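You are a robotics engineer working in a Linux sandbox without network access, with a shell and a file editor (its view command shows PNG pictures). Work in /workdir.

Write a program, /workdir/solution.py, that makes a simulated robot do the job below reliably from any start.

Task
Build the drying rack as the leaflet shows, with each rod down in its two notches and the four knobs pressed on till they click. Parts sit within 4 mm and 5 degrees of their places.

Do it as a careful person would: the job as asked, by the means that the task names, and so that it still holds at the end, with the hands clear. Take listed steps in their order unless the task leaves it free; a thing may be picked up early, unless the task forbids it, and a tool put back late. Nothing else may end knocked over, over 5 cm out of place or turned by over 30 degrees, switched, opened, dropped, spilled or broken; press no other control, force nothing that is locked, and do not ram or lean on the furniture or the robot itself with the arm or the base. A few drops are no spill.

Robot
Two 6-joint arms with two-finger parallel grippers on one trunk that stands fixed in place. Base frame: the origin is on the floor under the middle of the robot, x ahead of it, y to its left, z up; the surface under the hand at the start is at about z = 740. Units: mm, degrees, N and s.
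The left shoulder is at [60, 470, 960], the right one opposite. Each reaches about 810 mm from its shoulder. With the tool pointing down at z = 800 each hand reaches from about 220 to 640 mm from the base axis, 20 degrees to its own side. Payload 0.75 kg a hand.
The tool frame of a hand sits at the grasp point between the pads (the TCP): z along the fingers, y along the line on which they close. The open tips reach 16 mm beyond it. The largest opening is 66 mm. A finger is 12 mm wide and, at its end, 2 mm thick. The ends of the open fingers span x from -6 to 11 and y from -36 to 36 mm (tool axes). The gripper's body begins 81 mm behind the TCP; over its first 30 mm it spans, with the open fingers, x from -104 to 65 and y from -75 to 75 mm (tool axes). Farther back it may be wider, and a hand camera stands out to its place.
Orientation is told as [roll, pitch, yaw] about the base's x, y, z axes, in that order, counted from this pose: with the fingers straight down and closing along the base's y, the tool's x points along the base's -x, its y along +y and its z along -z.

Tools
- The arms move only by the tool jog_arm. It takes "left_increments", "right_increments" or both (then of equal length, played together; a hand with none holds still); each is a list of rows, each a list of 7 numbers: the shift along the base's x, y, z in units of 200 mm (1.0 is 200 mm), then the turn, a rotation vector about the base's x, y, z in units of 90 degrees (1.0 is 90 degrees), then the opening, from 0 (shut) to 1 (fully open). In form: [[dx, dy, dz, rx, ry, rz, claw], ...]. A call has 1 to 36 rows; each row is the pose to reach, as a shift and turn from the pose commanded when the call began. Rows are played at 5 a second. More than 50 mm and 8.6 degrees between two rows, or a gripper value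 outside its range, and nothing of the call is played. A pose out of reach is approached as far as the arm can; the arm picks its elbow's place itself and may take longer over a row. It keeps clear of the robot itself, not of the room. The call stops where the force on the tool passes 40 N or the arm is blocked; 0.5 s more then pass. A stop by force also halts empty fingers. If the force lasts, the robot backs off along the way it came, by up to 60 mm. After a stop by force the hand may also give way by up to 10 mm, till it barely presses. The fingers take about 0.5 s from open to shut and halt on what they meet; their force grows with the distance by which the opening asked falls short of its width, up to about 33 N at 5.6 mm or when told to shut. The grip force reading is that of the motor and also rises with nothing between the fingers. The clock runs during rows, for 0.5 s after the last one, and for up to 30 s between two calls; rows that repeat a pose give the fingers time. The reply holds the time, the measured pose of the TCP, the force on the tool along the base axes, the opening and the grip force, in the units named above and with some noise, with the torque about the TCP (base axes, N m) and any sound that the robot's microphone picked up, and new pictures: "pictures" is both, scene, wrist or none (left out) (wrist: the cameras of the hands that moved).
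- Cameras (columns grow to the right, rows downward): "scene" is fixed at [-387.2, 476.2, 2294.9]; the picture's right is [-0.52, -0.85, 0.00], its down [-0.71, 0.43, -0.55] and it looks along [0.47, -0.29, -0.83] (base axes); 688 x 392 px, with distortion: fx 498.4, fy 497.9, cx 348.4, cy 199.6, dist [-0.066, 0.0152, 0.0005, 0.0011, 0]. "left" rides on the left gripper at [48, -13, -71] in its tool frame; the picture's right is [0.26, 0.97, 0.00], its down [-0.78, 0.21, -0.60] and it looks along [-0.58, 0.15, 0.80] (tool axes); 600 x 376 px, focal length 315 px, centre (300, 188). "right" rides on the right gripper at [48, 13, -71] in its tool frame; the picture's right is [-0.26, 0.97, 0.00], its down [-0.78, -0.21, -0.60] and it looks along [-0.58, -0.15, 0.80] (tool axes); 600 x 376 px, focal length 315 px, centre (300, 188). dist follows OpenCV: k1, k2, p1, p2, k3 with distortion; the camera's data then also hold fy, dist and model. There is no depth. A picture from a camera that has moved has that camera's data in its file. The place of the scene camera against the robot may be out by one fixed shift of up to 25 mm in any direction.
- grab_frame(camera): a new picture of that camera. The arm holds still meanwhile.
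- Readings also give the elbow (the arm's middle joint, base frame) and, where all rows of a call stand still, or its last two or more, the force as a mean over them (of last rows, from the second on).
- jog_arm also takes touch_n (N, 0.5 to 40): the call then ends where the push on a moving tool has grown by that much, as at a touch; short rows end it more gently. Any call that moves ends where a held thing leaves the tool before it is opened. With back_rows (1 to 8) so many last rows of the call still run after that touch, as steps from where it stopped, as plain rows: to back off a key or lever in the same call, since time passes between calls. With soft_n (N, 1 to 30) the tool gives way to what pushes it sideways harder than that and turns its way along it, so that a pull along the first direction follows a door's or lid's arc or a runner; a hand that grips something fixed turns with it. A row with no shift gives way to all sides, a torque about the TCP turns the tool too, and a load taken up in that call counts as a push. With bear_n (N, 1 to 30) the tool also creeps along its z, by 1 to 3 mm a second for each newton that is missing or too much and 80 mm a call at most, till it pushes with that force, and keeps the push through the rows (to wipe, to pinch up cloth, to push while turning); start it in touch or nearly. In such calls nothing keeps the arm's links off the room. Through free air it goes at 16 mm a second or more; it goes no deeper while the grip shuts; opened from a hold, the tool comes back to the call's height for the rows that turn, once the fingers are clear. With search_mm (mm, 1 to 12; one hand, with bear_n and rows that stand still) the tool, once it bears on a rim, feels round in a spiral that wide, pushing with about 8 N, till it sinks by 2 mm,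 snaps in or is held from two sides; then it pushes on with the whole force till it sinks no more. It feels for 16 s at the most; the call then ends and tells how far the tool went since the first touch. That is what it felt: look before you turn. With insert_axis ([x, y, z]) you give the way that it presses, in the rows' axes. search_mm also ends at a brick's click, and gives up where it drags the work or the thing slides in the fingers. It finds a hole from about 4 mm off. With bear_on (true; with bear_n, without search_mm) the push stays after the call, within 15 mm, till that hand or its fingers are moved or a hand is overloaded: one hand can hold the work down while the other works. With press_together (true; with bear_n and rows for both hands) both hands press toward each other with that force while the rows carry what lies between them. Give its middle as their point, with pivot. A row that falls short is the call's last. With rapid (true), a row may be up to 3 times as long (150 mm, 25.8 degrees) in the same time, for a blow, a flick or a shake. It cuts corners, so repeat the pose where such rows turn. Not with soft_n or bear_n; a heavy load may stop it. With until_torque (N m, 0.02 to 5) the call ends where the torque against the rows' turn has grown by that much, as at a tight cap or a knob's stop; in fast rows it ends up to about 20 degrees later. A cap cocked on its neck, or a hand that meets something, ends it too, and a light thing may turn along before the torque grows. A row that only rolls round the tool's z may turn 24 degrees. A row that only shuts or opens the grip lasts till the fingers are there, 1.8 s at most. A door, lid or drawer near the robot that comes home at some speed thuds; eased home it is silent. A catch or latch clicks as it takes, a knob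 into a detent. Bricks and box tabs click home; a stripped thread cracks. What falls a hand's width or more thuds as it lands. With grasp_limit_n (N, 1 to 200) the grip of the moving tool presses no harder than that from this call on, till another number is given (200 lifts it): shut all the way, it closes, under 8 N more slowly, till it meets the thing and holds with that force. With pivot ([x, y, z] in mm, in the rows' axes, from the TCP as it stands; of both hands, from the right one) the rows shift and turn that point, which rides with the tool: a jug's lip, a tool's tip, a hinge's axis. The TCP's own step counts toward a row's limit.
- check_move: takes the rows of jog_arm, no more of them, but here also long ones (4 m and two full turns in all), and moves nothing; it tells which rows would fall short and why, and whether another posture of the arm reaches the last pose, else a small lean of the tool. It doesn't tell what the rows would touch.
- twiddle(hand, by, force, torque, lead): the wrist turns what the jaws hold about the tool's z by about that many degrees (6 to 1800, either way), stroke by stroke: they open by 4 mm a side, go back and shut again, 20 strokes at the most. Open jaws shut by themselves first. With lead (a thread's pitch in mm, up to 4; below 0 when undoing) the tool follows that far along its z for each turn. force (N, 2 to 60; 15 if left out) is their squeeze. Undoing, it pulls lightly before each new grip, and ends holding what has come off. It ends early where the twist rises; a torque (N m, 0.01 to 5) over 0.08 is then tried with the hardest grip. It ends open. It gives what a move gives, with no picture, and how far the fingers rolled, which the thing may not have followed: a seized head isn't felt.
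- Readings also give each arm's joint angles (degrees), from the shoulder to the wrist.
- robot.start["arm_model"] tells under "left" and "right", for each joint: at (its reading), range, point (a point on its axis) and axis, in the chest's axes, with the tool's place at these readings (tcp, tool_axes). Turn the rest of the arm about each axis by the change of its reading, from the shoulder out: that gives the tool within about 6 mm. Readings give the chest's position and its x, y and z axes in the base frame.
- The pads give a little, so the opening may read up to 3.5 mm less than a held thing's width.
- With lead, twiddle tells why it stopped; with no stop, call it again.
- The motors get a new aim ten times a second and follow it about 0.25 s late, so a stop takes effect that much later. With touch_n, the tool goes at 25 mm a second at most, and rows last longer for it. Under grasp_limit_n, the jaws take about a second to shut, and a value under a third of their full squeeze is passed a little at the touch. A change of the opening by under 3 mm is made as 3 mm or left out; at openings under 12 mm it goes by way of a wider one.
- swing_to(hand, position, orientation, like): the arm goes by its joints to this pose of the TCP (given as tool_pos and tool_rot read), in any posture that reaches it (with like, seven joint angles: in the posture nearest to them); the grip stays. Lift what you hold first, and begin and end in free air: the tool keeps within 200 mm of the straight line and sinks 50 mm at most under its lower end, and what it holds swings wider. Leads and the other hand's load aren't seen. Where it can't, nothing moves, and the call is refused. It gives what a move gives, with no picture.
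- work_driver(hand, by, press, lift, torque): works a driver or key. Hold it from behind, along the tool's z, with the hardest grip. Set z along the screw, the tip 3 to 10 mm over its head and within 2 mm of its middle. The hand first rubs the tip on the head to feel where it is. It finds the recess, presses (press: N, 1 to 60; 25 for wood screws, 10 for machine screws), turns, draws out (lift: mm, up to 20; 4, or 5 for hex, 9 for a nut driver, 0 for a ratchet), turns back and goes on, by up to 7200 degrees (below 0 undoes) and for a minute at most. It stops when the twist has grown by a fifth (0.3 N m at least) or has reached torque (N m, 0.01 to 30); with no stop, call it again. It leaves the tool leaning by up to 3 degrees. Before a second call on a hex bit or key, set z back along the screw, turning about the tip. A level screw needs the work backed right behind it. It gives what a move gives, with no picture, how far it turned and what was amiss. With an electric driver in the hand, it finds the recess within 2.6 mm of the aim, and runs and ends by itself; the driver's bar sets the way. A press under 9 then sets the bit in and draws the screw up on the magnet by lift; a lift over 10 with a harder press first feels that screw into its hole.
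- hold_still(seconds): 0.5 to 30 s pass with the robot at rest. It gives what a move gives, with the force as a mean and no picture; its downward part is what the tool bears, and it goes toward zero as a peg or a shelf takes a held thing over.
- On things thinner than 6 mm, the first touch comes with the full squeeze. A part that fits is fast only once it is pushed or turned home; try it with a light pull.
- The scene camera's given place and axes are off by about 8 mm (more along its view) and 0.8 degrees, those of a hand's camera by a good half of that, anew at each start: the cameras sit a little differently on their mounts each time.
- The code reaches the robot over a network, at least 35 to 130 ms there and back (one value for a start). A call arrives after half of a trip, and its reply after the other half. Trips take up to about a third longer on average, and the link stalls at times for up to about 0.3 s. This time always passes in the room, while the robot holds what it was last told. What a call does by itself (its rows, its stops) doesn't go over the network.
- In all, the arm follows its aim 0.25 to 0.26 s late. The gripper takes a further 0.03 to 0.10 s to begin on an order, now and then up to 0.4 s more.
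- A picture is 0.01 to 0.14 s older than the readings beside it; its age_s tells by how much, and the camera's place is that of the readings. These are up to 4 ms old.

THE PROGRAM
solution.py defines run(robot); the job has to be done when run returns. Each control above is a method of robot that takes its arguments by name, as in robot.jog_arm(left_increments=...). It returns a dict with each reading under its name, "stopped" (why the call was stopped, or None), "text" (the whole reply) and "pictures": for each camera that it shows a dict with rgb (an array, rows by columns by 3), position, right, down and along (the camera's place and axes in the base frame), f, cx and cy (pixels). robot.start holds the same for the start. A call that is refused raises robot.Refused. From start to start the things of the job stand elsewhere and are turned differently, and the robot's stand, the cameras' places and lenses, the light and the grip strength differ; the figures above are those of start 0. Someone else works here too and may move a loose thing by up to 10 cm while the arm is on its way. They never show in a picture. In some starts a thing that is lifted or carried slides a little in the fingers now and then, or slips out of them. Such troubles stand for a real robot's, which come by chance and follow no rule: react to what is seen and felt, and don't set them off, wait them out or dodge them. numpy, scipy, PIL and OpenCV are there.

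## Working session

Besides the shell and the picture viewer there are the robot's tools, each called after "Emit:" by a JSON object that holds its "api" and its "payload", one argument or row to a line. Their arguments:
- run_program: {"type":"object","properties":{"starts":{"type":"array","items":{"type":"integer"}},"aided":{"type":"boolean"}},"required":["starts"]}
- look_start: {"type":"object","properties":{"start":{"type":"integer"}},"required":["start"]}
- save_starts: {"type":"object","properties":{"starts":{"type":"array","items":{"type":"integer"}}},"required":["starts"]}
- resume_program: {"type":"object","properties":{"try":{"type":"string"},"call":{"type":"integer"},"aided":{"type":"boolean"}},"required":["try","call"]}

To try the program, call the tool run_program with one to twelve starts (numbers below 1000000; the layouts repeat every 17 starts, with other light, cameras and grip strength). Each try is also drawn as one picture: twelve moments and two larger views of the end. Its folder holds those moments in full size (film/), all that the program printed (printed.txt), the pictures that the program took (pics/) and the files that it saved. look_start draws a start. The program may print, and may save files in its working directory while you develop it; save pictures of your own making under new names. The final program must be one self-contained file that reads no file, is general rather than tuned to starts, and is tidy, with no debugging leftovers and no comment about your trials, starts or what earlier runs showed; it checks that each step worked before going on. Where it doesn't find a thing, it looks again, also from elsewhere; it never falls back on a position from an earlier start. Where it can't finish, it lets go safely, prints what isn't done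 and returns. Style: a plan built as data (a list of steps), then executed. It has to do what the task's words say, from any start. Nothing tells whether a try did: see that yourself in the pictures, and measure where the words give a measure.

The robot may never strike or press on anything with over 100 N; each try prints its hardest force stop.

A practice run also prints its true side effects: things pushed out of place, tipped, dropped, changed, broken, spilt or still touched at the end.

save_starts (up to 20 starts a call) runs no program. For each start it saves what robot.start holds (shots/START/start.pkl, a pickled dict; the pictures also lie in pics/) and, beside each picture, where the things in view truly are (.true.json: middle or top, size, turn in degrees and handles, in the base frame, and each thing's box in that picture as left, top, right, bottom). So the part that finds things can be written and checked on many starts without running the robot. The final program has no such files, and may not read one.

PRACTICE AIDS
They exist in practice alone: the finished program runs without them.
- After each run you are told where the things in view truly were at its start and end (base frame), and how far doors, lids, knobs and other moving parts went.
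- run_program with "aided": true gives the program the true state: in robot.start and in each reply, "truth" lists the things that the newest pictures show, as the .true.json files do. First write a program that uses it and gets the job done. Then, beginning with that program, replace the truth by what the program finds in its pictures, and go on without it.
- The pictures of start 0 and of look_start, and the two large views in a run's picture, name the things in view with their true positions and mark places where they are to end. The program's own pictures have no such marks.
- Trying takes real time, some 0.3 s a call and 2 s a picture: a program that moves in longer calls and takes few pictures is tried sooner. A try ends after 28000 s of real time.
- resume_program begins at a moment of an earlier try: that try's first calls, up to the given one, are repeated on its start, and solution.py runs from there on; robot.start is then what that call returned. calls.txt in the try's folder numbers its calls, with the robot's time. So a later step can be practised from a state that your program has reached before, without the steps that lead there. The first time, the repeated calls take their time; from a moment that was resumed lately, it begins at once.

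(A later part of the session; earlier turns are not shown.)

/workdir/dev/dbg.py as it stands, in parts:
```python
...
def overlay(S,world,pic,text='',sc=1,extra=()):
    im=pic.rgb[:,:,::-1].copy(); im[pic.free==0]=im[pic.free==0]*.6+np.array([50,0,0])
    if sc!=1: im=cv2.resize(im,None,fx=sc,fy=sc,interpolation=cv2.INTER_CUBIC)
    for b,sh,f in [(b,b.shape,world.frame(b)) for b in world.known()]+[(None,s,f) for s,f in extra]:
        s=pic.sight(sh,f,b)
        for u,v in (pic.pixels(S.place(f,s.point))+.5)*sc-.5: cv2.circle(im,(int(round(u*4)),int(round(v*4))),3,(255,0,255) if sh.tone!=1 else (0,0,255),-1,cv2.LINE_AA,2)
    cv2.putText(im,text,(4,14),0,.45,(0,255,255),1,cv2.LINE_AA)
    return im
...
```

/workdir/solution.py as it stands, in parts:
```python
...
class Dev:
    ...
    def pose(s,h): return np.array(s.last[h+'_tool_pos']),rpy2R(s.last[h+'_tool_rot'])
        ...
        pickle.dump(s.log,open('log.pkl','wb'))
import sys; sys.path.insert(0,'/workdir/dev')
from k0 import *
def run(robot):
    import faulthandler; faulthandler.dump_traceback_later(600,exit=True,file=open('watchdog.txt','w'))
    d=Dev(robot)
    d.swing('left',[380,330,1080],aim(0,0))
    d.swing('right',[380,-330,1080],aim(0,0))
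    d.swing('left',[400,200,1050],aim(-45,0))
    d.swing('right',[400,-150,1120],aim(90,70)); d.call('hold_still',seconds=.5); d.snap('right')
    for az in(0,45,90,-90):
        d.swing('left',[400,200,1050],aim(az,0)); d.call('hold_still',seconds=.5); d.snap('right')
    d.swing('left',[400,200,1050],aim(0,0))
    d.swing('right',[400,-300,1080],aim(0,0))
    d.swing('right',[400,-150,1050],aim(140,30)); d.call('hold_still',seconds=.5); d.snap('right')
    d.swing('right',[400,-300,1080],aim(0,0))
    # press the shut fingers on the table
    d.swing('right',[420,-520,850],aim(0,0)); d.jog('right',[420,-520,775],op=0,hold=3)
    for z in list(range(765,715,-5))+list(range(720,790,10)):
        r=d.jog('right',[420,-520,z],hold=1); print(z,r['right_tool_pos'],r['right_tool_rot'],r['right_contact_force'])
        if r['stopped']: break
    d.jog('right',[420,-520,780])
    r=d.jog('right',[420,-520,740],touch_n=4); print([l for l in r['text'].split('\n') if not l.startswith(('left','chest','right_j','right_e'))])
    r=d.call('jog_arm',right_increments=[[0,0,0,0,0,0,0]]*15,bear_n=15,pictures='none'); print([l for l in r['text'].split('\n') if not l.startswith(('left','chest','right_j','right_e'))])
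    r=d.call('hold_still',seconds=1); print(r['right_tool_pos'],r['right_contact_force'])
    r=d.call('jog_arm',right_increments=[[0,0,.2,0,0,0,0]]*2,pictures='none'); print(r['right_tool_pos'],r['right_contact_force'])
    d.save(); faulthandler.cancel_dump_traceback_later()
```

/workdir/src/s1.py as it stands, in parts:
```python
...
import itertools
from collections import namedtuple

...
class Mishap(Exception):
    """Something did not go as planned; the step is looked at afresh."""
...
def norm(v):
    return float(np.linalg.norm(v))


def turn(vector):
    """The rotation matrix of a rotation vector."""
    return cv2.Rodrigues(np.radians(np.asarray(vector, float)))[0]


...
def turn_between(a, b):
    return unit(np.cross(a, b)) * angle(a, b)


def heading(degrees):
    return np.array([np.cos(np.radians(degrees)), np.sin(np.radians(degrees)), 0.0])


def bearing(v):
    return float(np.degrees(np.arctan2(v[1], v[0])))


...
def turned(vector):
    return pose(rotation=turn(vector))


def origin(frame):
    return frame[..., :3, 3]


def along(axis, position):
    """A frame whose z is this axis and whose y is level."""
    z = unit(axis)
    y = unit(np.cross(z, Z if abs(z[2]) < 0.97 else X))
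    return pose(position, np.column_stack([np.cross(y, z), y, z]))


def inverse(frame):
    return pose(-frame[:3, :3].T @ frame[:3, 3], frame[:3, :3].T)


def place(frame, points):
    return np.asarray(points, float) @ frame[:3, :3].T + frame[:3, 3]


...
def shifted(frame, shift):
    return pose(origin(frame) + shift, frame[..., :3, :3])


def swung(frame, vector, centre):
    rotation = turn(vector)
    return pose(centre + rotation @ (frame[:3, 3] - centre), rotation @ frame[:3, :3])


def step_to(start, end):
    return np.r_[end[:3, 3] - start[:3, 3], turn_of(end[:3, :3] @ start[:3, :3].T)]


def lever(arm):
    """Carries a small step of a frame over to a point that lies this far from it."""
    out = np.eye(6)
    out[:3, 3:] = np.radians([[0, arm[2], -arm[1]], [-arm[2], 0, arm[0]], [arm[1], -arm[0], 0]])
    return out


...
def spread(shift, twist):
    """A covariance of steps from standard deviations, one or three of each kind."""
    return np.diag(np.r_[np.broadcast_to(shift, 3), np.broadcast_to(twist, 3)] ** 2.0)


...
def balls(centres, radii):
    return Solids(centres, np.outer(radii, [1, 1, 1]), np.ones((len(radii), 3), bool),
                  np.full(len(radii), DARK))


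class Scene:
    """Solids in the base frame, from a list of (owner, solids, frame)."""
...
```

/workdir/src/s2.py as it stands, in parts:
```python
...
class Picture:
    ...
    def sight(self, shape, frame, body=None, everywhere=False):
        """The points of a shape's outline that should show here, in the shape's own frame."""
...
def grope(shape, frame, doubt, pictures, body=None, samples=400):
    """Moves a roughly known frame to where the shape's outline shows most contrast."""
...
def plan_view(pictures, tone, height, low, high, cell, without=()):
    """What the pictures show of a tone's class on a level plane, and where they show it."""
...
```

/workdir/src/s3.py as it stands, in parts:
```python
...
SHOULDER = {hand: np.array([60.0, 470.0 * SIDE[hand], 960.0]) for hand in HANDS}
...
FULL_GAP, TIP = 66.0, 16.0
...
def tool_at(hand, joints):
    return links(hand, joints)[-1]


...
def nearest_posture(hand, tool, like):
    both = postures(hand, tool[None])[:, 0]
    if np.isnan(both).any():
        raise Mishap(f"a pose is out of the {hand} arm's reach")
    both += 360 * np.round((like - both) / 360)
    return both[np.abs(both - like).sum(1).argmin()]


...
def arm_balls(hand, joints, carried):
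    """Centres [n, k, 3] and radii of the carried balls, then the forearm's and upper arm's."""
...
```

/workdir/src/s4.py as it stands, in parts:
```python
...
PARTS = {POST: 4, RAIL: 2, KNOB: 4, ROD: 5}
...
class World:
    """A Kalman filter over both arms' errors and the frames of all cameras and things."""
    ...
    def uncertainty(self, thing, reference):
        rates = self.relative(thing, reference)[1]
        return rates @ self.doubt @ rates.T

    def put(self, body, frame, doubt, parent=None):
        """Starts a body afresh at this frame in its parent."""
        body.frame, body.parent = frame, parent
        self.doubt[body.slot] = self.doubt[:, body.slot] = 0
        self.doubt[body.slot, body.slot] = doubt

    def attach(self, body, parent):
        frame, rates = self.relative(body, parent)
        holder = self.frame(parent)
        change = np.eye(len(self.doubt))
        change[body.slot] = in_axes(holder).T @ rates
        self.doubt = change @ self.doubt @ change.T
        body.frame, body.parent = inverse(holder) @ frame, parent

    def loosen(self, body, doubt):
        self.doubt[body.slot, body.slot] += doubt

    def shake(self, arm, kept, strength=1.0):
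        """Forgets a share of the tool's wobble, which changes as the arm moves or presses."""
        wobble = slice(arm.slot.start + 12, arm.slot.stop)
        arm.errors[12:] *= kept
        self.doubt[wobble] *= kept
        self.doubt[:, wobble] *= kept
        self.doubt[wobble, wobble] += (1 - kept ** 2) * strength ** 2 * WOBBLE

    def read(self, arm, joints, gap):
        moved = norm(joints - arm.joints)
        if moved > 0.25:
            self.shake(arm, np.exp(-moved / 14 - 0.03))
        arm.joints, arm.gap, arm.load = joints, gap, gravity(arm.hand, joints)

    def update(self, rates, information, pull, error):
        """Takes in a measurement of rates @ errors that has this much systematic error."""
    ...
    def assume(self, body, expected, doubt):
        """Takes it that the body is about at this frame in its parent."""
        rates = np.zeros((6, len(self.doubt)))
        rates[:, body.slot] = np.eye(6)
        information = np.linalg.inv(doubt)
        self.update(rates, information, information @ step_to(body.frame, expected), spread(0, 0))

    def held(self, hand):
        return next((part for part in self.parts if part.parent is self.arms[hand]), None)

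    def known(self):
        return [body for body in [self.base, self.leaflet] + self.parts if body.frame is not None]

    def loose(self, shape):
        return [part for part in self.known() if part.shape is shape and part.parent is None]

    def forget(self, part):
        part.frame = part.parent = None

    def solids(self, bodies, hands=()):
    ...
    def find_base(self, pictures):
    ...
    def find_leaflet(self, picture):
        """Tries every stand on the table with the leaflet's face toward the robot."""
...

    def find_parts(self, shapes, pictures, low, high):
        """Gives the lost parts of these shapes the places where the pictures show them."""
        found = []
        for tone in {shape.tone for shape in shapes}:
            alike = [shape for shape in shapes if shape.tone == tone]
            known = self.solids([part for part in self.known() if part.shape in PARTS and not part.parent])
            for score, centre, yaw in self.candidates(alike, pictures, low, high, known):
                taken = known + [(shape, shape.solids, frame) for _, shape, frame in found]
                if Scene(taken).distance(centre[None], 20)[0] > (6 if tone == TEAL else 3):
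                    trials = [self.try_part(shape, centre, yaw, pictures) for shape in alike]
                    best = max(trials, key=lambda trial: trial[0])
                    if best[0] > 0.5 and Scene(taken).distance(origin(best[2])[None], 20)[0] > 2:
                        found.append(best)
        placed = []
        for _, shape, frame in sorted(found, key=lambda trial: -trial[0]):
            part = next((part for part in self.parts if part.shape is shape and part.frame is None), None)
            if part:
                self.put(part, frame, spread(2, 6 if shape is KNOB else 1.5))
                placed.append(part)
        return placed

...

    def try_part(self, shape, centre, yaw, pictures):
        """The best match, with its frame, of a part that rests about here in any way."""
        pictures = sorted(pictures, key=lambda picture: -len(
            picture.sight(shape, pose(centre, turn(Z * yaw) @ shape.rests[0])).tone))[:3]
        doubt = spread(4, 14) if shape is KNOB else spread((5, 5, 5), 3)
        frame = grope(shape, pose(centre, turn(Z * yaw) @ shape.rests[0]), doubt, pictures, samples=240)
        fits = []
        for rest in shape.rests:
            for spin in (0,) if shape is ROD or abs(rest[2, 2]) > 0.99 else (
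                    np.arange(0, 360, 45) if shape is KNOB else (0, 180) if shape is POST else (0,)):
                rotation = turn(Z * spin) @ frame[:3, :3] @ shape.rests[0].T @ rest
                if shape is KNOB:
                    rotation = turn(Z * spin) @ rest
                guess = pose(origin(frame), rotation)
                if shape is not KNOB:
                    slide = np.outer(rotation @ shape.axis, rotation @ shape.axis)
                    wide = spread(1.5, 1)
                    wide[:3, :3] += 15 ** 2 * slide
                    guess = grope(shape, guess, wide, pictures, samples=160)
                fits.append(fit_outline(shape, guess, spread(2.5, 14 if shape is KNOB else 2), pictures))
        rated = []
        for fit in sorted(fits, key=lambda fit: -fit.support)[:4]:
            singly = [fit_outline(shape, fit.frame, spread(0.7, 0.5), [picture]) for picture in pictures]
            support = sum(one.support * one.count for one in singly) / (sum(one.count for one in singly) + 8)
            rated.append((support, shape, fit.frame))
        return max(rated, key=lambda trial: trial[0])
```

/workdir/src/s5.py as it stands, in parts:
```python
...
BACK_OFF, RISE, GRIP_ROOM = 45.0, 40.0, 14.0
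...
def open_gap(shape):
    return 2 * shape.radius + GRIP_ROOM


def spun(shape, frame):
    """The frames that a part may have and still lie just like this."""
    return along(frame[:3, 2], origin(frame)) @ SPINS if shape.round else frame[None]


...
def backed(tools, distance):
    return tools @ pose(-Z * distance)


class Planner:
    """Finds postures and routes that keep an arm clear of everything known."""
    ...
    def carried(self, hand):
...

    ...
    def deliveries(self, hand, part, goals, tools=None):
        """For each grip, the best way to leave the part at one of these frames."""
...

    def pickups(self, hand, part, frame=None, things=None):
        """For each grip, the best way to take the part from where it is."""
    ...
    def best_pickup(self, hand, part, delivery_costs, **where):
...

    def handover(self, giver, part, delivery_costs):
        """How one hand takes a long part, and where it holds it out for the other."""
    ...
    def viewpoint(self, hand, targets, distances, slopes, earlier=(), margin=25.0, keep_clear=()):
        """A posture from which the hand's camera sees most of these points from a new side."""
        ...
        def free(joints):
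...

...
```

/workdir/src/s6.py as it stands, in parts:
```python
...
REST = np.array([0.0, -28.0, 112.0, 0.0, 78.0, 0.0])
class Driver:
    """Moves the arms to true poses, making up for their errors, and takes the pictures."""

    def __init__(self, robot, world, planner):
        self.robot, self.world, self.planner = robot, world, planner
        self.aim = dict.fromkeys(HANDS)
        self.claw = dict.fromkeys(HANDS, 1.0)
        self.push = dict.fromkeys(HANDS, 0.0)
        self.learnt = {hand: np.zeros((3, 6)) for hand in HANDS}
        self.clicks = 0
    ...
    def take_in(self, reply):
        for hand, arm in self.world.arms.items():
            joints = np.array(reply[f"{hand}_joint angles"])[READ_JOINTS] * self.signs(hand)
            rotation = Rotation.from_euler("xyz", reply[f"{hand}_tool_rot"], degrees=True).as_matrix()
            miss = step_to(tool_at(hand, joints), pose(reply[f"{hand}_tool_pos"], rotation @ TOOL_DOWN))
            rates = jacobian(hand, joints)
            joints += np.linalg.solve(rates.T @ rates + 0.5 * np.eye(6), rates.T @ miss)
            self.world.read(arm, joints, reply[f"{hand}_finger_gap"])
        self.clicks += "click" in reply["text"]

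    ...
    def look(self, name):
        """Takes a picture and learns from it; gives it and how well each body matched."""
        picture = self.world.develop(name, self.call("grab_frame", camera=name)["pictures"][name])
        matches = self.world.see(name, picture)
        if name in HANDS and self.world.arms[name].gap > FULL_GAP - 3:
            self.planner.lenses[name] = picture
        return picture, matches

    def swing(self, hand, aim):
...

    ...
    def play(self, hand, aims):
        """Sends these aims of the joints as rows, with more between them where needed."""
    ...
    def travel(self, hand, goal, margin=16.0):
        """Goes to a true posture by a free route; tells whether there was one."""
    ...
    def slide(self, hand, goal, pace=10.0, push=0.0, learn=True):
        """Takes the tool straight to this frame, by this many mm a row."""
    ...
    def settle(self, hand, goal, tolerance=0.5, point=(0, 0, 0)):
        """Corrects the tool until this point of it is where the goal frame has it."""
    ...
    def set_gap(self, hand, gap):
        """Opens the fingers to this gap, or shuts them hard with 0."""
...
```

```bash
cd /workdir/src; cat > s7.py <<'E'
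from s6 import *


# ---------------------------------------------------------------- looking round

class Scout:
    """Decides where the hands look, to find things or to measure them."""

    def __init__(self, world, planner, driver):
        self.world, self.planner, self.driver = world, planner, driver
        self.bare = np.zeros((0, 3))

    def rest(self, hand):
        if np.abs(self.world.arms[hand].posture() - REST).max() > 8:
            self.driver.travel(hand, REST)

    def reach(self, hand, posture, margin=16.0):
        """Goes to a posture, after moving the other arm aside if that is in the way."""
        if not self.driver.travel(hand, posture, margin):
            if self.world.held(OTHER[hand]) is None:
                self.rest(OTHER[hand])
            if not self.driver.travel(hand, posture, margin / 2):
                raise Mishap(f"the {hand} arm has no free way")

    def look(self, hand):
        """Takes a picture; a loose part that is not where it was counts as lost."""
        picture, matches = self.driver.look(hand)
        for body, support in matches.items():
            if body.shape in PARTS and body.parent is None and support < 0.35:
                self.world.forget(body)
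        return picture, matches

    def views(self, hand, targets, distances, slopes, count, margin=25.0, keep_clear=()):
        """Looks at these points from up to so many sides, and yields each look."""
        earlier = []
        self.driver.set_gap(hand, FULL_GAP)
        for _ in range(count):
            posture = self.planner.viewpoint(hand, np.array(targets), distances, slopes, earlier,
                                             margin, keep_clear)
            if posture is None:
                return
            earlier.append((tool_at(hand, posture) @ self.world.cameras[hand].frame, posture))
            if self.driver.travel(hand, posture, min(margin, 40.0) - 8):
                yield self.look(hand)

    def nearer_hand(self, point):
        return min(HANDS, key=lambda hand: norm(point - SHOULDER[hand]))

    def get_bearings(self):
        """Finds the base and the leaflet, and measures both arms' errors against the base."""
        world, driver = self.world, self.driver
        for waist in (0, 35, -35):
            for hand in HANDS:
                driver.swing(hand, REST + [SIDE[hand] * waist, 0, 0, 0, 0, 0])
                driver.look(hand)
            picture = driver.look("scene")[0]
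            if world.base.frame is None and world.find_base([picture]):
                picture = driver.look("scene")[0]
            if world.leaflet.frame is None:
                world.find_leaflet(picture)
            if world.base.frame is not None and world.leaflet.frame is not None:
                break
        if world.base.frame is None:
            raise Mishap("the rack's base is not to be seen")
        for hand in HANDS:
            matched = 0
            for distances, margin, count in (((330, 400), 70.0, 2), ((230, 300, 380), 45.0, 6)):
                corners = [place(world.base.frame, at + Z * BASE.TOP) for at in BASE.SOCKETS.values()]
                targets = corners + list((corners + origin(world.base.frame) + Z * BASE.TOP) / 2)
                for _, matches in self.views(hand, targets, distances, (35, 50, 65, 80), count, margin):
                    matched += matches.get(world.base, 0) > 0.7
            self.rest(hand)
            if matched < 3:
                world.base.frame = None
                raise Mishap(f"the {hand} camera does not make out the base")
        driver.look("scene")

    def survey(self, shapes, slopes=(65, 85)):
        """Looks over the whole table for the lost parts of these shapes."""
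        world = self.world
        for hand in HANDS:
            if world.held(hand) or not self.lost(shapes) and len(self.bare):
                continue
            self.rest(OTHER[hand])
            pictures = []
            for x, y in ((310, 100), (490, 100), (660, 100), (680, 290), (500, 290), (310, 290),
                         (310, 480), (490, 480), (660, 480)):
                targets = [(x + dx, SIDE[hand] * y + dy, TABLE + 20) for dx in (-95, 0, 95) for dy in (-95, 0, 95)]
                pictures += [picture for picture, _ in self.views(hand, targets, (290, 350), slopes, 1, 40.0)]
            low, high = WORK_AREA.copy()
            (low if hand == "left" else high)[1] = -70 * SIDE[hand]
            world.find_parts(self.lost(shapes), pictures, low, high)
            self.note_bare_table(pictures, low, high)
            self.rest(hand)

    def lost(self, shapes=PARTS):
        return [shape for shape in shapes
                if any(part.shape is shape and part.frame is None for part in self.world.parts)]

    def note_bare_table(self, pictures, low, high, cell=5.0):
        """Remembers the places where the table top is even and plain all round."""
        grey, shown = plan_view(pictures, GREY, TABLE, low, high, cell)
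        light = plan_view(pictures, LIGHT, TABLE, low, high, cell)[0]
        disc = cv2.getStructuringElement(cv2.MORPH_ELLIPSE, (15, 15))
        plain = cv2.erode(((grey > 0) & (shown > 0)).astype(np.uint8), disc, borderValue=0) > 0
        plain &= cv2.dilate(light, disc) - cv2.erode(light, disc) < 0.7
        cells = np.argwhere(plain[::4, ::4]) * 4 * cell + low
        self.bare = np.vstack([self.bare, np.column_stack([cells, np.full(len(cells), TABLE)])])

    def search_near(self, point, shapes, radius=130.0):
        """Looks round a point, from several sides, for lost parts; gives those found."""
        hand = self.nearer_hand(point)
        hand = OTHER[hand] if self.world.held(hand) else hand
        centre = np.r_[point[:2], TABLE + 20]
        targets = [centre] + [centre + 0.8 * radius * heading(a) for a in range(0, 360, 45)]
        pictures = [picture for picture, _ in self.views(hand, targets, (260, 330), (55, 70, 85), 3, 35.0)]
        return self.world.find_parts(self.lost(shapes), pictures, centre - radius - 130, centre + radius + 130)

    def study_knob(self, knob):
        """Looks at a knob from close by, to tell which way up it is."""
        world, centre = self.world, origin(knob.frame)
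        hand = self.nearer_hand(centre)
        world.put(knob, knob.frame, spread(2, 8))
        targets = [centre + 14 * heading(a) + 5 * Z for a in (0, 120, 240)]
        pictures = [picture for picture, _ in self.views(hand, targets, (135, 170, 220), (35, 50, 65), 3)]
        if knob.frame is not None and pictures:
            support, _, frame = world.try_part(KNOB, origin(knob.frame), 0, pictures, knob)
            world.put(knob, frame, spread(1, 3))
            if support < 0.5:
                world.forget(knob)
        if knob.frame is None:
            self.search_near(centre, [KNOB])
            raise Mishap("a knob is not where it was")
E
cat > s8.py <<'E'
from s7 import *


# ---------------------------------------------------------------- handling the parts

Fitting = namedtuple("Fitting", "depth push")
FITTINGS = {POST: Fitting(22.0, 12.0), RAIL: Fitting(30.0, 10.0), KNOB: Fitting(10.0, 28.0), ROD: Fitting(9.0, 2.0)}
SETTING_DOWN = Fitting(2.0, 1.0)
HOVER = 16.0


def alike(shape, frame):
    """All the frames in which a part fills the same seat."""
    frames = spun(shape, frame)
    if shape in (RAIL, ROD):
        frames = np.concatenate([frames, frames @ turned((Z if shape is RAIL else Y) * 180)])
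    return frames


def aligned(shape, frame, seat):
    """The frame that fills the seat and is turned least from the part's present one."""
    if not shape.round:
        return min(alike(shape, seat), key=lambda goal: norm(step_to(frame, goal)[3:]))
    axis = seat[:3, 2] * (np.sign(seat[:3, 2] @ frame[:3, 2]) if shape is ROD else 1)
    return pose(origin(seat), turn(turn_between(frame[:3, 2], axis)) @ frame[:3, :3])


class Handler:
    """Picks parts up, passes them between the hands and lets them down."""

    def __init__(self, world, planner, driver, scout):
        self.world, self.planner, self.driver, self.scout = world, planner, driver, scout
        self.studied = set()

    def take(self, hand, part, choice):
        """Grips a part, from the table or from the other hand, and checks that it is held."""
        world, driver, arm = self.world, self.driver, self.world.arms[hand]
        giver = part.parent.hand if isinstance(part.parent, Arm) else None
        grip, was_at = inverse(world.frame(part)) @ choice.tool, origin(world.frame(part))
        driver.set_gap(hand, open_gap(part.shape))
        self.scout.reach(hand, nearest_posture(hand, backed(choice.tool, BACK_OFF), choice.joints))
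        for distance in (BACK_OFF, 16.0, 0.0):
            if distance < BACK_OFF:
                driver.slide(hand, backed(world.frame(part) @ grip, distance + 1))
                driver.settle(hand, backed(world.frame(part) @ grip, distance), 0.7 if distance == 0 else 2.0)
            world.loosen(part, spread(0.5, 0.4) * (distance == BACK_OFF))
            support = self.scout.look(hand)[1].get(part, 1.0)
            if part.frame is None or support < 0.45:
                driver.slide(hand, backed(driver.tool(hand), BACK_OFF - distance))
                if not giver:
                    world.forget(part)
                    self.studied.discard(part)
                    self.scout.search_near(was_at, [part.shape])
                raise Mishap(f"the {part.shape.name} is not where it was")
        driver.settle(hand, world.frame(part) @ grip, 0.7)
        driver.set_gap(hand, 0)
        if abs(arm.gap - 2 * part.shape.radius + 1) > 4:
            driver.set_gap(hand, open_gap(part.shape))
            driver.slide(hand, backed(driver.tool(hand), BACK_OFF))
            if not giver:
                world.forget(part)
                self.scout.search_near(was_at, [part.shape])
            raise Mishap(f"the {part.shape.name} is not between the fingers")
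        world.attach(part, arm)
        world.loosen(part, spread((0.7, 1.5, 0.7), (2, 1.5, 2)))
        self.centre_between_pads(part)
        self.studied.discard(part)
        if giver:
            driver.set_gap(giver, open_gap(part.shape))
            driver.slide(giver, backed(driver.tool(giver), BACK_OFF))
        else:
            driver.slide(hand, shifted(driver.tool(hand), Z * RISE))
        self.check_grip(hand)

    def centre_between_pads(self, part):
        axis = part.frame[:3, :3] @ part.shape.axis
        pad = np.array([3.4, 0, 10])
        held_at = origin(part.frame) + axis * (axis @ (pad - origin(part.frame)))
        square = swung(part.frame, turn_between(axis, axis * [1, 0, 1]), held_at)
        doubt = lever(origin(part.frame) - held_at) @ spread((30, 0.4, 30), (1, 30, 1))
        self.world.assume(part, shifted(square, -Y * held_at[1]), doubt @ lever(origin(part.frame) - held_at).T)

    def check_grip(self, hand):
        """Makes sure that the part is still in the hand, and measures how it sits there."""
        world, part = self.world, self.world.held(hand)
        if world.arms[hand].gap < 2 * part.shape.radius - 5:
            raise Mishap(f"the {part.shape.name} has slipped out")
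        world.loosen(part, spread((1.0, 0.05, 1.0), (0.1, 1.5, 0.1)))
        if self.scout.look(hand)[1].get(part, 1.0) < 0.5:
            raise Mishap(f"the {part.shape.name} has shifted in the fingers")

    def available(self, shape):
        """The loose parts of a shape, looked for if there are none."""
        for slopes in ((65, 85), (45, 60)):
            if not self.world.loose(shape):
                self.scout.survey([shape], slopes)
        if not self.world.loose(shape):
            raise Mishap(f"no {shape.name} is to be found")
        return self.world.loose(shape)

    def fetch(self, shape, hand, goals, wanted=lambda part: True):
        """Gets a part into the hand, gripped so that it can be left at one of the goal frames."""
        planner = self.planner
        for _ in range(8):
            parts = [part for part in self.available(shape) if wanted(part)]
            if not parts:
                raise Mishap(f"no {shape.name} is left to take")
            costs = planner.deliveries(hand, parts[0], goals).cost
            choice, part = min(((planner.best_pickup(hand, part, costs), part) for part in parts),
                               key=lambda pair: (pair[0].cost, norm(origin(pair[1].frame) - SHOULDER[hand])))
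            if shape is KNOB and part not in self.studied:
                self.scout.study_knob(part)
                self.studied.add(part)
            elif np.isfinite(choice.cost):
                self.take(hand, part, choice)
                return part
            elif shape is KNOB:
                self.move_on(part, hand, costs)
            else:
                return self.hand_over(parts, hand, costs)
        raise Mishap(f"no {shape.name} could be brought to the {hand} hand")

    def hand_over(self, parts, hand, costs):
        giver = OTHER[hand]
        for part in sorted(parts, key=lambda part: self.planner.pickups(giver, part).cost.min()):
            plan = self.planner.handover(giver, part, costs)
            if plan:
                self.take(giver, part, plan[1])
                self.scout.reach(giver, plan[2])
                self.check_grip(giver)
                frame = self.world.frame(part)
                self.watch(part, [place(frame, part.shape.axis * part.shape.length * k) for k in (-0.5, 0, 0.5)], 1)
                choice = self.planner.best_pickup(hand, part, costs)
                if not np.isfinite(choice.cost):
                    break
                self.take(hand, part, choice)
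                self.scout.rest(giver)
                return part
        raise Mishap(f"the {hand} hand cannot get hold of a {parts[0].shape.name}")

    def free_spots(self, preference, tray=True, room=45.0, without=()):
        """Some places, well apart, where a knob can stand; the preferred ones first."""
        world = self.world
        others = [body for body in world.known() if body not in without and not isinstance(body.parent, Arm)]
        spots = self.scout.bare
        spots = spots[Scene(world.solids(others)).distance(spots + 12 * Z, room + 21) > room + 20]
        if tray:
            on_tray = place(world.base.frame, [(x, y, BASE.TOP) for x in (-60, -20, 20) for y in (-70, -35, 0, 35, 70)])
            scene = Scene(world.solids([body for body in others if body is not world.base]))
            spots = np.vstack([spots, on_tray[scene.distance(on_tray + 12 * Z, room + 1) > room]])
        chosen = []
        for spot in sorted(spots, key=preference):
            if len(chosen) < 6 and np.isfinite(preference(spot)) and all(norm(spot - s) > 45 for s in chosen):
                chosen.append(spot)
        return chosen

    def move_on(self, knob, hand, costs):
        """Sets a knob down where, or in a way that, brings it closer to this hand's grip."""
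        planner, owner = self.planner, self.scout.nearer_hand(origin(knob.frame))
        tries = []
        for mover, taker in ((owner, hand), (owner, owner)):
            spots = self.free_spots(lambda spot: max(abs(norm(spot - SHOULDER[h]) - 480) for h in (mover, taker)),
                                    without=[knob])
            frames = [pose(spot + Z * KNOB.length / 2) for spot in spots]
            if mover != hand and taker == mover and knob.frame[2, 2] > 0.95:
                continue
            tries.append((mover, [frame for frame in frames if taker != hand or np.isfinite(
                planner.best_pickup(hand, knob, costs, frame=frame).cost)]))
        tries.append((owner, [along(heading(bearing(spot - SHOULDER[owner]) + side), spot + Z * KNOB.radius)
                              for spot in spots[:3] for side in (-30, 0, 30)]))
        for mover, frames in tries:
            if frames:
                goals = np.concatenate([spun(KNOB, frame) for frame in frames])
                choice = planner.best_pickup(mover, knob, planner.deliveries(mover, knob, goals).cost)
                if np.isfinite(choice.cost):
                    self.take(mover, knob, choice)
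                    self.set_down(mover, goals)
                    self.scout.rest(mover)
                    return
        raise Mishap("a knob lies where no hand can take it")

    def carry(self, hand, goals, height):
        """Brings the held part to this height over the best of the goal frames; gives that one."""
        part = self.world.held(hand)
        choice = self.planner.deliveries(hand, part, goals, inverse(part.frame)[None])
        if not np.isfinite(choice.cost[0]):
            raise Mishap(f"the {part.shape.name} cannot be left there with this grip")
        goal = choice.tool[0] @ part.frame
        self.scout.reach(hand, nearest_posture(hand, shifted(choice.tool[0], Z * (height + 8)), choice.joints[0]))
        self.driver.slide(hand, shifted(choice.tool[0], Z * height))
        self.check_grip(hand)
        return goal

    def watch(self, part, targets, count, drop=0.0):
        """Has the free hand measure the held part and what lies round these points."""
        hand, keep_clear = part.parent.hand, []
        for tool in (shifted(self.driver.tool(hand), -Z * drop),
                     backed(shifted(self.driver.tool(hand), -Z * drop), BACK_OFF)) if drop else ():
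            posture = nearest_posture(hand, tool, self.world.arms[hand].posture())
            centres, radii = arm_balls(hand, posture, self.planner.carried(hand))
            keep_clear.append((hand, balls(centres[0], radii), pose()))
        supports = [matches.get(part, 0) for _, matches in self.scout.views(
            OTHER[hand], targets, (150, 200, 260, 330), (20, 32, 45, 60), count, 25.0, keep_clear)]
        if max(supports, default=0) < 0.55:
            raise Mishap(f"the other hand does not make out the {part.shape.name}")

    def lower(self, hand, seat, fitting):
        """Lets the held part down into its seat in short steps; gives the height left."""
        world, driver, part = self.world, self.driver, self.world.held(hand)
        push = 0.0
        for _ in range(16):
            frame = world.frame(part)
            goal = aligned(part.shape, frame, seat)
            height = origin(frame)[2] - origin(goal)[2]
            if height < fitting.depth - 6:
                goal = shifted(frame, -Z * height)
            step = np.clip(height + 0.5, 0, 6.0)
            driver.slide(hand, shifted(goal, Z * (height - step)) @ inverse(part.frame), 2.0, push, learn=False)
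            left = origin(world.frame(part))[2] - origin(goal)[2]
            if height - left < 0.4 * step or left < 0.5:
                if push >= fitting.push or left > fitting.depth - 1.5 and push >= 6:
                    break
                push = min(push + 6, fitting.push)
        driver.slide(hand, driver.tool(hand), learn=False)
        return left

    def let_go(self, hand, parent=None):
        world, driver, part = self.world, self.driver, self.world.held(hand)
        driver.set_gap(hand, open_gap(part.shape))
        world.shake(world.arms[hand], 0.5, 1.5)
        world.attach(part, parent)
        world.loosen(part, spread(1.2, 2))
        world.loosen(world.base, world.play(world.base) / 16 * (parent is not None))
        driver.slide(hand, backed(driver.tool(hand), BACK_OFF), 8.0)

    def set_down(self, hand, goals):
        part = self.world.held(hand)
        goal = self.carry(hand, goals, HOVER + 8)
        self.driver.slide(hand, shifted(goal, Z * 10) @ inverse(part.frame))
        self.driver.settle(hand, shifted(goal, Z * 9) @ inverse(part.frame), 1.0)
        self.lower(hand, goal, SETTING_DOWN)
        self.let_go(hand)
        if self.scout.look(hand)[1].get(part, 0) > 0.75:
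            self.studied.add(part)
        elif part.frame is None:
            self.scout.search_near(origin(goal), [part.shape])
E
cat > s9.py <<'E'
from s8 import *


# ---------------------------------------------------------------- the plan

Step = namedtuple("Step", "action shape spot hand")
CORNERS = ((1, -1), (-1, -1), (1, 1), (-1, 1))
HAND_AT = {1: "left", -1: "right"}

PLAN = ([Step("lay out", KNOB, count, "right") for count in (1, 2)]
        + [Step("fit", POST, corner, HAND_AT[corner[1]]) for corner in CORNERS]
        + [Step("fit", RAIL, side, HAND_AT[side]) for side in (-1, 1)]
        + [Step("fit", KNOB, corner, HAND_AT[corner[1]]) for corner in CORNERS]
        + [Step("fit", ROD, notch, "right") for notch in RAIL.NOTCHES[::-1]])


class Builder:
    """Carries out the steps of the plan and checks each."""

    def __init__(self, robot):
        self.world = World()
        self.planner = Planner(self.world)
        self.driver = Driver(robot, self.world, self.planner)
        self.scout = Scout(self.world, self.planner, self.driver)
        self.handler = Handler(self.world, self.planner, self.driver, self.scout)
        self.fitted = {}

    def seat(self, shape, spot):
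        """The frame of a part in its place, and the points where it goes in."""
        base = self.world.base.frame

        def fitted(shape, spot):
            return self.world.frame(self.fitted[shape, spot])

        if shape is POST:
            socket = BASE.SOCKETS[spot]
            return base @ pose(socket + Z * (BASE.TOP + POST.length / 2)), [place(base, socket + Z * BASE.RIM)]
        if shape is KNOB:
            tip = place(fitted(POST, spot), Z * POST.length / 2)
            return pose(tip + Z * 0.4, base[:3, :3]), [tip]
        if shape is RAIL:
            tips = [place(fitted(POST, (end, spot)), Z * POST.length / 2) for end in (-1, 1)]
            return pose(np.mean(tips, axis=0) - Z * 20, turn(Z * bearing(tips[1] - tips[0]))), tips
        rails = [fitted(RAIL, side) for side in (-1, 1)]
        notches = [place(rail, (spot * np.sign(rail[:3, 0] @ base[:3, 0]), 0, 4.8)) for rail in rails]
        return along(notches[1] - notches[0], np.mean(notches, axis=0)), [notch + 5 * Z for notch in notches]

    def laid_out(self):
        base = inverse(self.world.base.frame)
        return [knob for knob in self.world.loose(KNOB) if place(base, origin(knob.frame))[1] < -BASE.length / 2]

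    def lay_out(self, step):
        """Brings a knob over to the right hand's side while the way across the base is free."""
        handler, base = self.handler, inverse(self.world.base.frame)
        spots = handler.free_spots(lambda spot: abs(norm(spot - SHOULDER[step.hand]) - 480)
                                   if place(base, spot)[1] < -220 else np.inf, tray=False)
        if not spots:
            raise Mishap("there is no free place on the table")
        goals = np.concatenate([spun(KNOB, pose(spot + Z * KNOB.length / 2)) for spot in spots[:3]])
        handler.fetch(KNOB, step.hand, goals, lambda knob: knob not in self.laid_out())
        handler.set_down(step.hand, goals)

    def fit(self, step):
        world, driver, handler, hand = self.world, self.driver, self.handler, step.hand
        fitting = FITTINGS[step.shape]

        def seat():
            return self.seat(step.shape, step.spot)

        def tool_for(height):
            goal = aligned(step.shape, world.frame(part), seat()[0])
            return shifted(goal, Z * height) @ inverse(part.frame)

        part = handler.fetch(step.shape, hand, alike(step.shape, seat()[0]))
        handler.carry(hand, alike(step.shape, seat()[0]), fitting.depth + HOVER)
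        for _ in range(3):
            targets = [point + Z * height for point in seat()[1] for height in (2, HOVER + 2, HOVER + 14)]
            handler.watch(part, targets, 2, fitting.depth + HOVER)
            for height in (6, 4, 3):
                mouth = place(part.frame @ inverse(aligned(step.shape, world.frame(part), seat()[0])),
                              np.mean(seat()[1], axis=0) - Z * fitting.depth)
                driver.settle(hand, tool_for(fitting.depth + height), 0.4, mouth)
                self.scout.look(OTHER[hand])
                if height < 6 and norm((place(tool_for(0), mouth) - place(driver.tool(hand), mouth))[:2]) < 0.6:
                    break
            if handler.lower(hand, seat()[0], fitting) < 2.5:
                break
            driver.slide(hand, tool_for(fitting.depth + HOVER), 4.0)
            world.loosen(world.base, world.play(world.base) / 16)
            handler.check_grip(hand)
        else:
            raise Mishap(f"the {step.shape.name} does not go in")
        handler.let_go(hand, world.base)
        self.fitted[step.shape, step.spot] = part
        self.scout.look(OTHER[hand])
        self.scout.look(hand)
        for hand in (OTHER[hand], hand):
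            self.scout.rest(hand)

    def done(self, step):
        if step.action == "lay out":
            return len(self.laid_out()) >= step.spot
        return (step.shape, step.spot) in self.fitted

    def carry_out(self, step):
        {"lay out": self.lay_out, "fit": self.fit}[step.action](step)


def run(robot):
    builder = Builder(robot)
    builder.scout.get_bearings()
    builder.scout.survey(PARTS)
    for step in PLAN:
        if not builder.done(step):
            builder.carry_out(step)
E
python3 - <<'E'
s=open('s4.py').read()
s=s.replace('''    def try_part(self, shape, centre, yaw, pictures):''','''    def try_part(self, shape, centre, yaw, pictures, body=None):''')
s=s.replace("picture.sight(shape, pose(centre, turn(Z * yaw) @ shape.rests[0])).tone))[:3]","picture.sight(shape, pose(centre, turn(Z * yaw) @ shape.rests[0]), body).tone))[:3]")
s=s.replace("doubt, pictures, samples=240)\n        fits","doubt, pictures, body, 240)\n        fits")
s=s.replace("guess = grope(shape, guess, wide, pictures, samples=160)","guess = grope(shape, guess, wide, pictures, body, 160)")
s=s.replace("spread(2.5, 14 if shape is KNOB else 2), pictures))","spread(2.5, 14 if shape is KNOB else 2), pictures, body))")
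s=s.replace("spread(0.7, 0.5), [picture]) for picture","spread(0.7, 0.5), [picture], body) for picture")
open('s4.py','w').write(s)
E
cat > ../dev/build.py <<'E'
# python3 build.py [final] : concatenates src/s*.py (+ dev hooks) into solution.py
import sys,re,glob
out=''
for f in sorted(glob.glob('/workdir/src/s[0-9].py')):
    out+=re.sub(r'^from s\d import \*\n','',open(f).read(),flags=re.M)
if 'final' not in sys.argv: out+='\n\n'+open('/workdir/dev/hooks.py').read()+'\nCONFIG.update('+(sys.argv[1] if len(sys.argv)>1 else '{}')+')\n'
open('/workdir/solution.py','w').write(out); compile(out,'s','exec'); print(len(out.split('\n')),'lines')
E
cat > ../dev/hooks.py <<'E'
# ======== practice hooks
import sys,time,pickle,os,faulthandler,traceback,io,types,collections
sys.path.insert(0,'/workdir/dev')
import dbg
CONFIG={'steps':None,'resume':None,'limit':3000}
_S=types.SimpleNamespace(**{k:v for k,v in globals().items()})
_G={'n':0,'t0':time.time(),'log':None,'sim':0,'ring':collections.deque(maxlen=10),'truth':{},'robot':0.}
_SH={s.name:s for s in (BASE,LEAFLET,POST,RAIL,KNOB,ROD)}
def L(*a):
    if _G['log'] is None: _G['log']=open('dev.txt','w')
    print(f"[{_G['n']} {time.time()-_G['t0']:.0f}s]",*a,file=_G['log'],flush=True)
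class _P(pickle.Pickler):
    def persistent_id(s,o):
        if any(o is v for v in _SH.values()): return o.name
        if o is _G.get('rob'): return 'robot'
class _U(pickle.Unpickler):
    def persistent_load(s,p): return _G.get('rob') if p=='robot' else _SH[p]
    def find_class(s,m,n): return globals()[n] if n in globals() and isinstance(globals()[n],type) and not m.startswith(('numpy','builtins','collections')) else super().find_class(m,n)
def _dumps(o): b=io.BytesIO(); _P(b).dump(o); return b.getvalue()
def _load(f): return _U(open(f,'rb')).load()
def _f(v): return np.array2string(np.asarray(v,float),precision=1,suppress_small=True,max_line_width=200)
def _wrap(cls,name,before=None,after=None):
    f=getattr(cls,name)
    def g(s,*a,**k):
        c=before(s,*a,**k) if before else None; t=time.time(); r=f(s,*a,**k)
        if after: after(s,r,time.time()-t,*a,**k)
        return r
    setattr(cls,name,g)
def _call(s,r,dt,control,**k):
    _G['n']+=1; _G['robot']+=dt
    if time.time()-_G['t0']>CONFIG['limit']-60: raise SystemError('time limit')
    for t in r.get('truth',[]) or []: pass
    if r.get('truth'): _G['truth']=r['truth']
    if control=='grab_frame': _G['ring'].append((_G['n'],k['camera'],_dumps(s.world),r['pictures'][k['camera']])); return
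    _G['sim']=r['time_s']; _G['last']=r; h=k.get('hand') or ('left' if 'left_increments' in k else 'right')
    extra=[l for l in r['text'].split('\n') if not l.startswith(('left','right','chest','time_s','stops so far'))]
    L(f"  {control[:3]} {h[0]} {len(k.get(h+'_increments',[]))}r",_f(origin(s.tool(h))),'F',_f(r[h+'_contact_force']),'gap',r[h+'_finger_gap'],f'push {s.push[h]:.0f}' if s.push[h] else '',*extra)
_wrap(Driver,'call',None,_call)
def _look(s,r,dt,name):
    pic,m=r; w=s.world; txt=' '.join(f'{b.shape.name[:3]}{w.bodies.index(b)-7}:{v:.2f}' for b,v in m.items())
    L(f'  look {name}',txt)
    for h in HANDS:
        p=w.held(h)
        if p in m: L('    held',_f(origin(p.frame)),_f(p.frame[:3,:3]@p.shape.axis*57.3),'sd vs base',_f(np.sqrt(w.uncertainty(p,w.base).diagonal())))
    os.makedirs('ov',exist_ok=True); cv2.imwrite(f"ov/{_G['n']:04d}.jpg",dbg.overlay(_S,w,pic,f"{_G['n']} {name[0]} {txt}"),[1,88])
_wrap(Driver,'look',None,_look)
_wrap(Driver,'travel',None,lambda s,r,dt,h,g,*a: L(f' travel {h} {r}',_f(g),'err',_f(s.world.arms[h].posture()-g),f'{dt:.1f}s'))
_wrap(Driver,'settle',None,lambda s,r,dt,h,g,tol=.5,point=(0,0,0): L(f' settle {h} miss',_f(place(g,point)-place(s.tool(h),point)),_f(step_to(s.tool(h),g)[3:])))
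_wrap(World,'find_parts',None,lambda s,r,dt,*a: L(f' found {dt:.1f}s',*[f"\n     {p.shape.name}{s.bodies.index(p)-7} {_f(origin(p.frame))} {_f(p.frame[:3,2]*10)}" for p in r]))
_wrap(World,'forget',lambda s,p: L(' FORGET',p.shape.name,s.bodies.index(p)-7))
_wrap(Handler,'take',lambda s,h,p,c: L(f'TAKE {h} {p.shape.name}{s.world.bodies.index(p)-7} cost {c.cost:.1f} q',_f(c.joints),'part',_f(origin(s.world.frame(p))),_f(s.world.frame(p)[:3,2]*10)))
_wrap(Handler,'lower',lambda s,h,seat,f: L('LOWER',_f(step_to(seat,aligned(s.world.held(h).shape,seat,s.world.frame(s.world.held(h))))[:3])),lambda s,r,dt,*a: L(f'LOWERED left {r:.1f}'))
_wrap(Scout,'study_knob',None,lambda s,r,dt,k: L('STUDIED',_f(origin(k.frame)),_f(k.frame[:3,2]*10)))
def _init(s,*a):
    Exception.__init__(s,*a); L('MISHAP',*a); print('mishap at',_G['n'],*a)
    pickle.dump(list(_G['ring']),open(f"ring{_G['n']}.pkl",'wb'))
Mishap.__init__=_init
def _save(b):
    lens={h:(p.rgb,p.tones,p.classes,p.hiding,p.scene) for h,p in b.planner.lenses.items()}
    for p in b.planner.lenses.values(): p.rgb=p.tones=p.classes=p.hiding=p.scene=None
    open(f"state{_G['n']}.pkl",'wb').write(_dumps(b))
    for h,p in b.planner.lenses.items(): p.rgb,p.tones,p.classes,p.hiding,p.scene=lens[h]
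def _report(b):
    w=b.world
    for (sh,spot),p in b.fitted.items():
        f=inverse(w.base.frame)@w.frame(p); L('   fitted',sh.name,spot,_f(origin(f)),_f(f[:3,:3]@sh.axis*57.3))
def _step(s,st):
    _save(s); L('STEP',PLAN.index(st),st.action,st.shape.name,st.spot,'base',_f(origin(s.world.base.frame)),f"sim {_G['sim']:.0f} robot {_G['robot']:.0f}s")
_wrap(Builder,'carry_out',_step,lambda s,r,dt,st:_report(s))
_run=run
def run(robot):
    faulthandler.dump_traceback_later(CONFIG['limit'],exit=True,file=open('watchdog.txt','w')); _G['rob']=robot; _G['t0']=time.time()
    try:
        if CONFIG['resume']:
            b=_load(CONFIG['resume']); _G['n']=int(CONFIG['resume'].split('state')[-1][:-4]); b.driver.take_in(robot.start)
        else:
            b=Builder(robot); b.scout.get_bearings(); b.scout.survey(PARTS)
            for h,a in b.world.arms.items(): L(h,_f(a.errors[:6]),_f(origin(b.world.cameras[h].frame)))
        _G['b']=b
        for i in CONFIG['steps'] or range(len(PLAN)):
            if not b.done(PLAN[i]): b.carry_out(PLAN[i])
        _save(b)
    except Exception:
        L(traceback.format_exc()); print(traceback.format_exc()[-600:])
    print('calls',_G['n'],'real',round(time.time()-_G['t0']),'robot',round(_G['robot']),'sim',_G['sim'])
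    faulthandler.cancel_dump_traceback_later()
E
cd ../dev; python3 build.py "{'steps':[4,5],'limit':1500}"
```

```text
2076 lines
```

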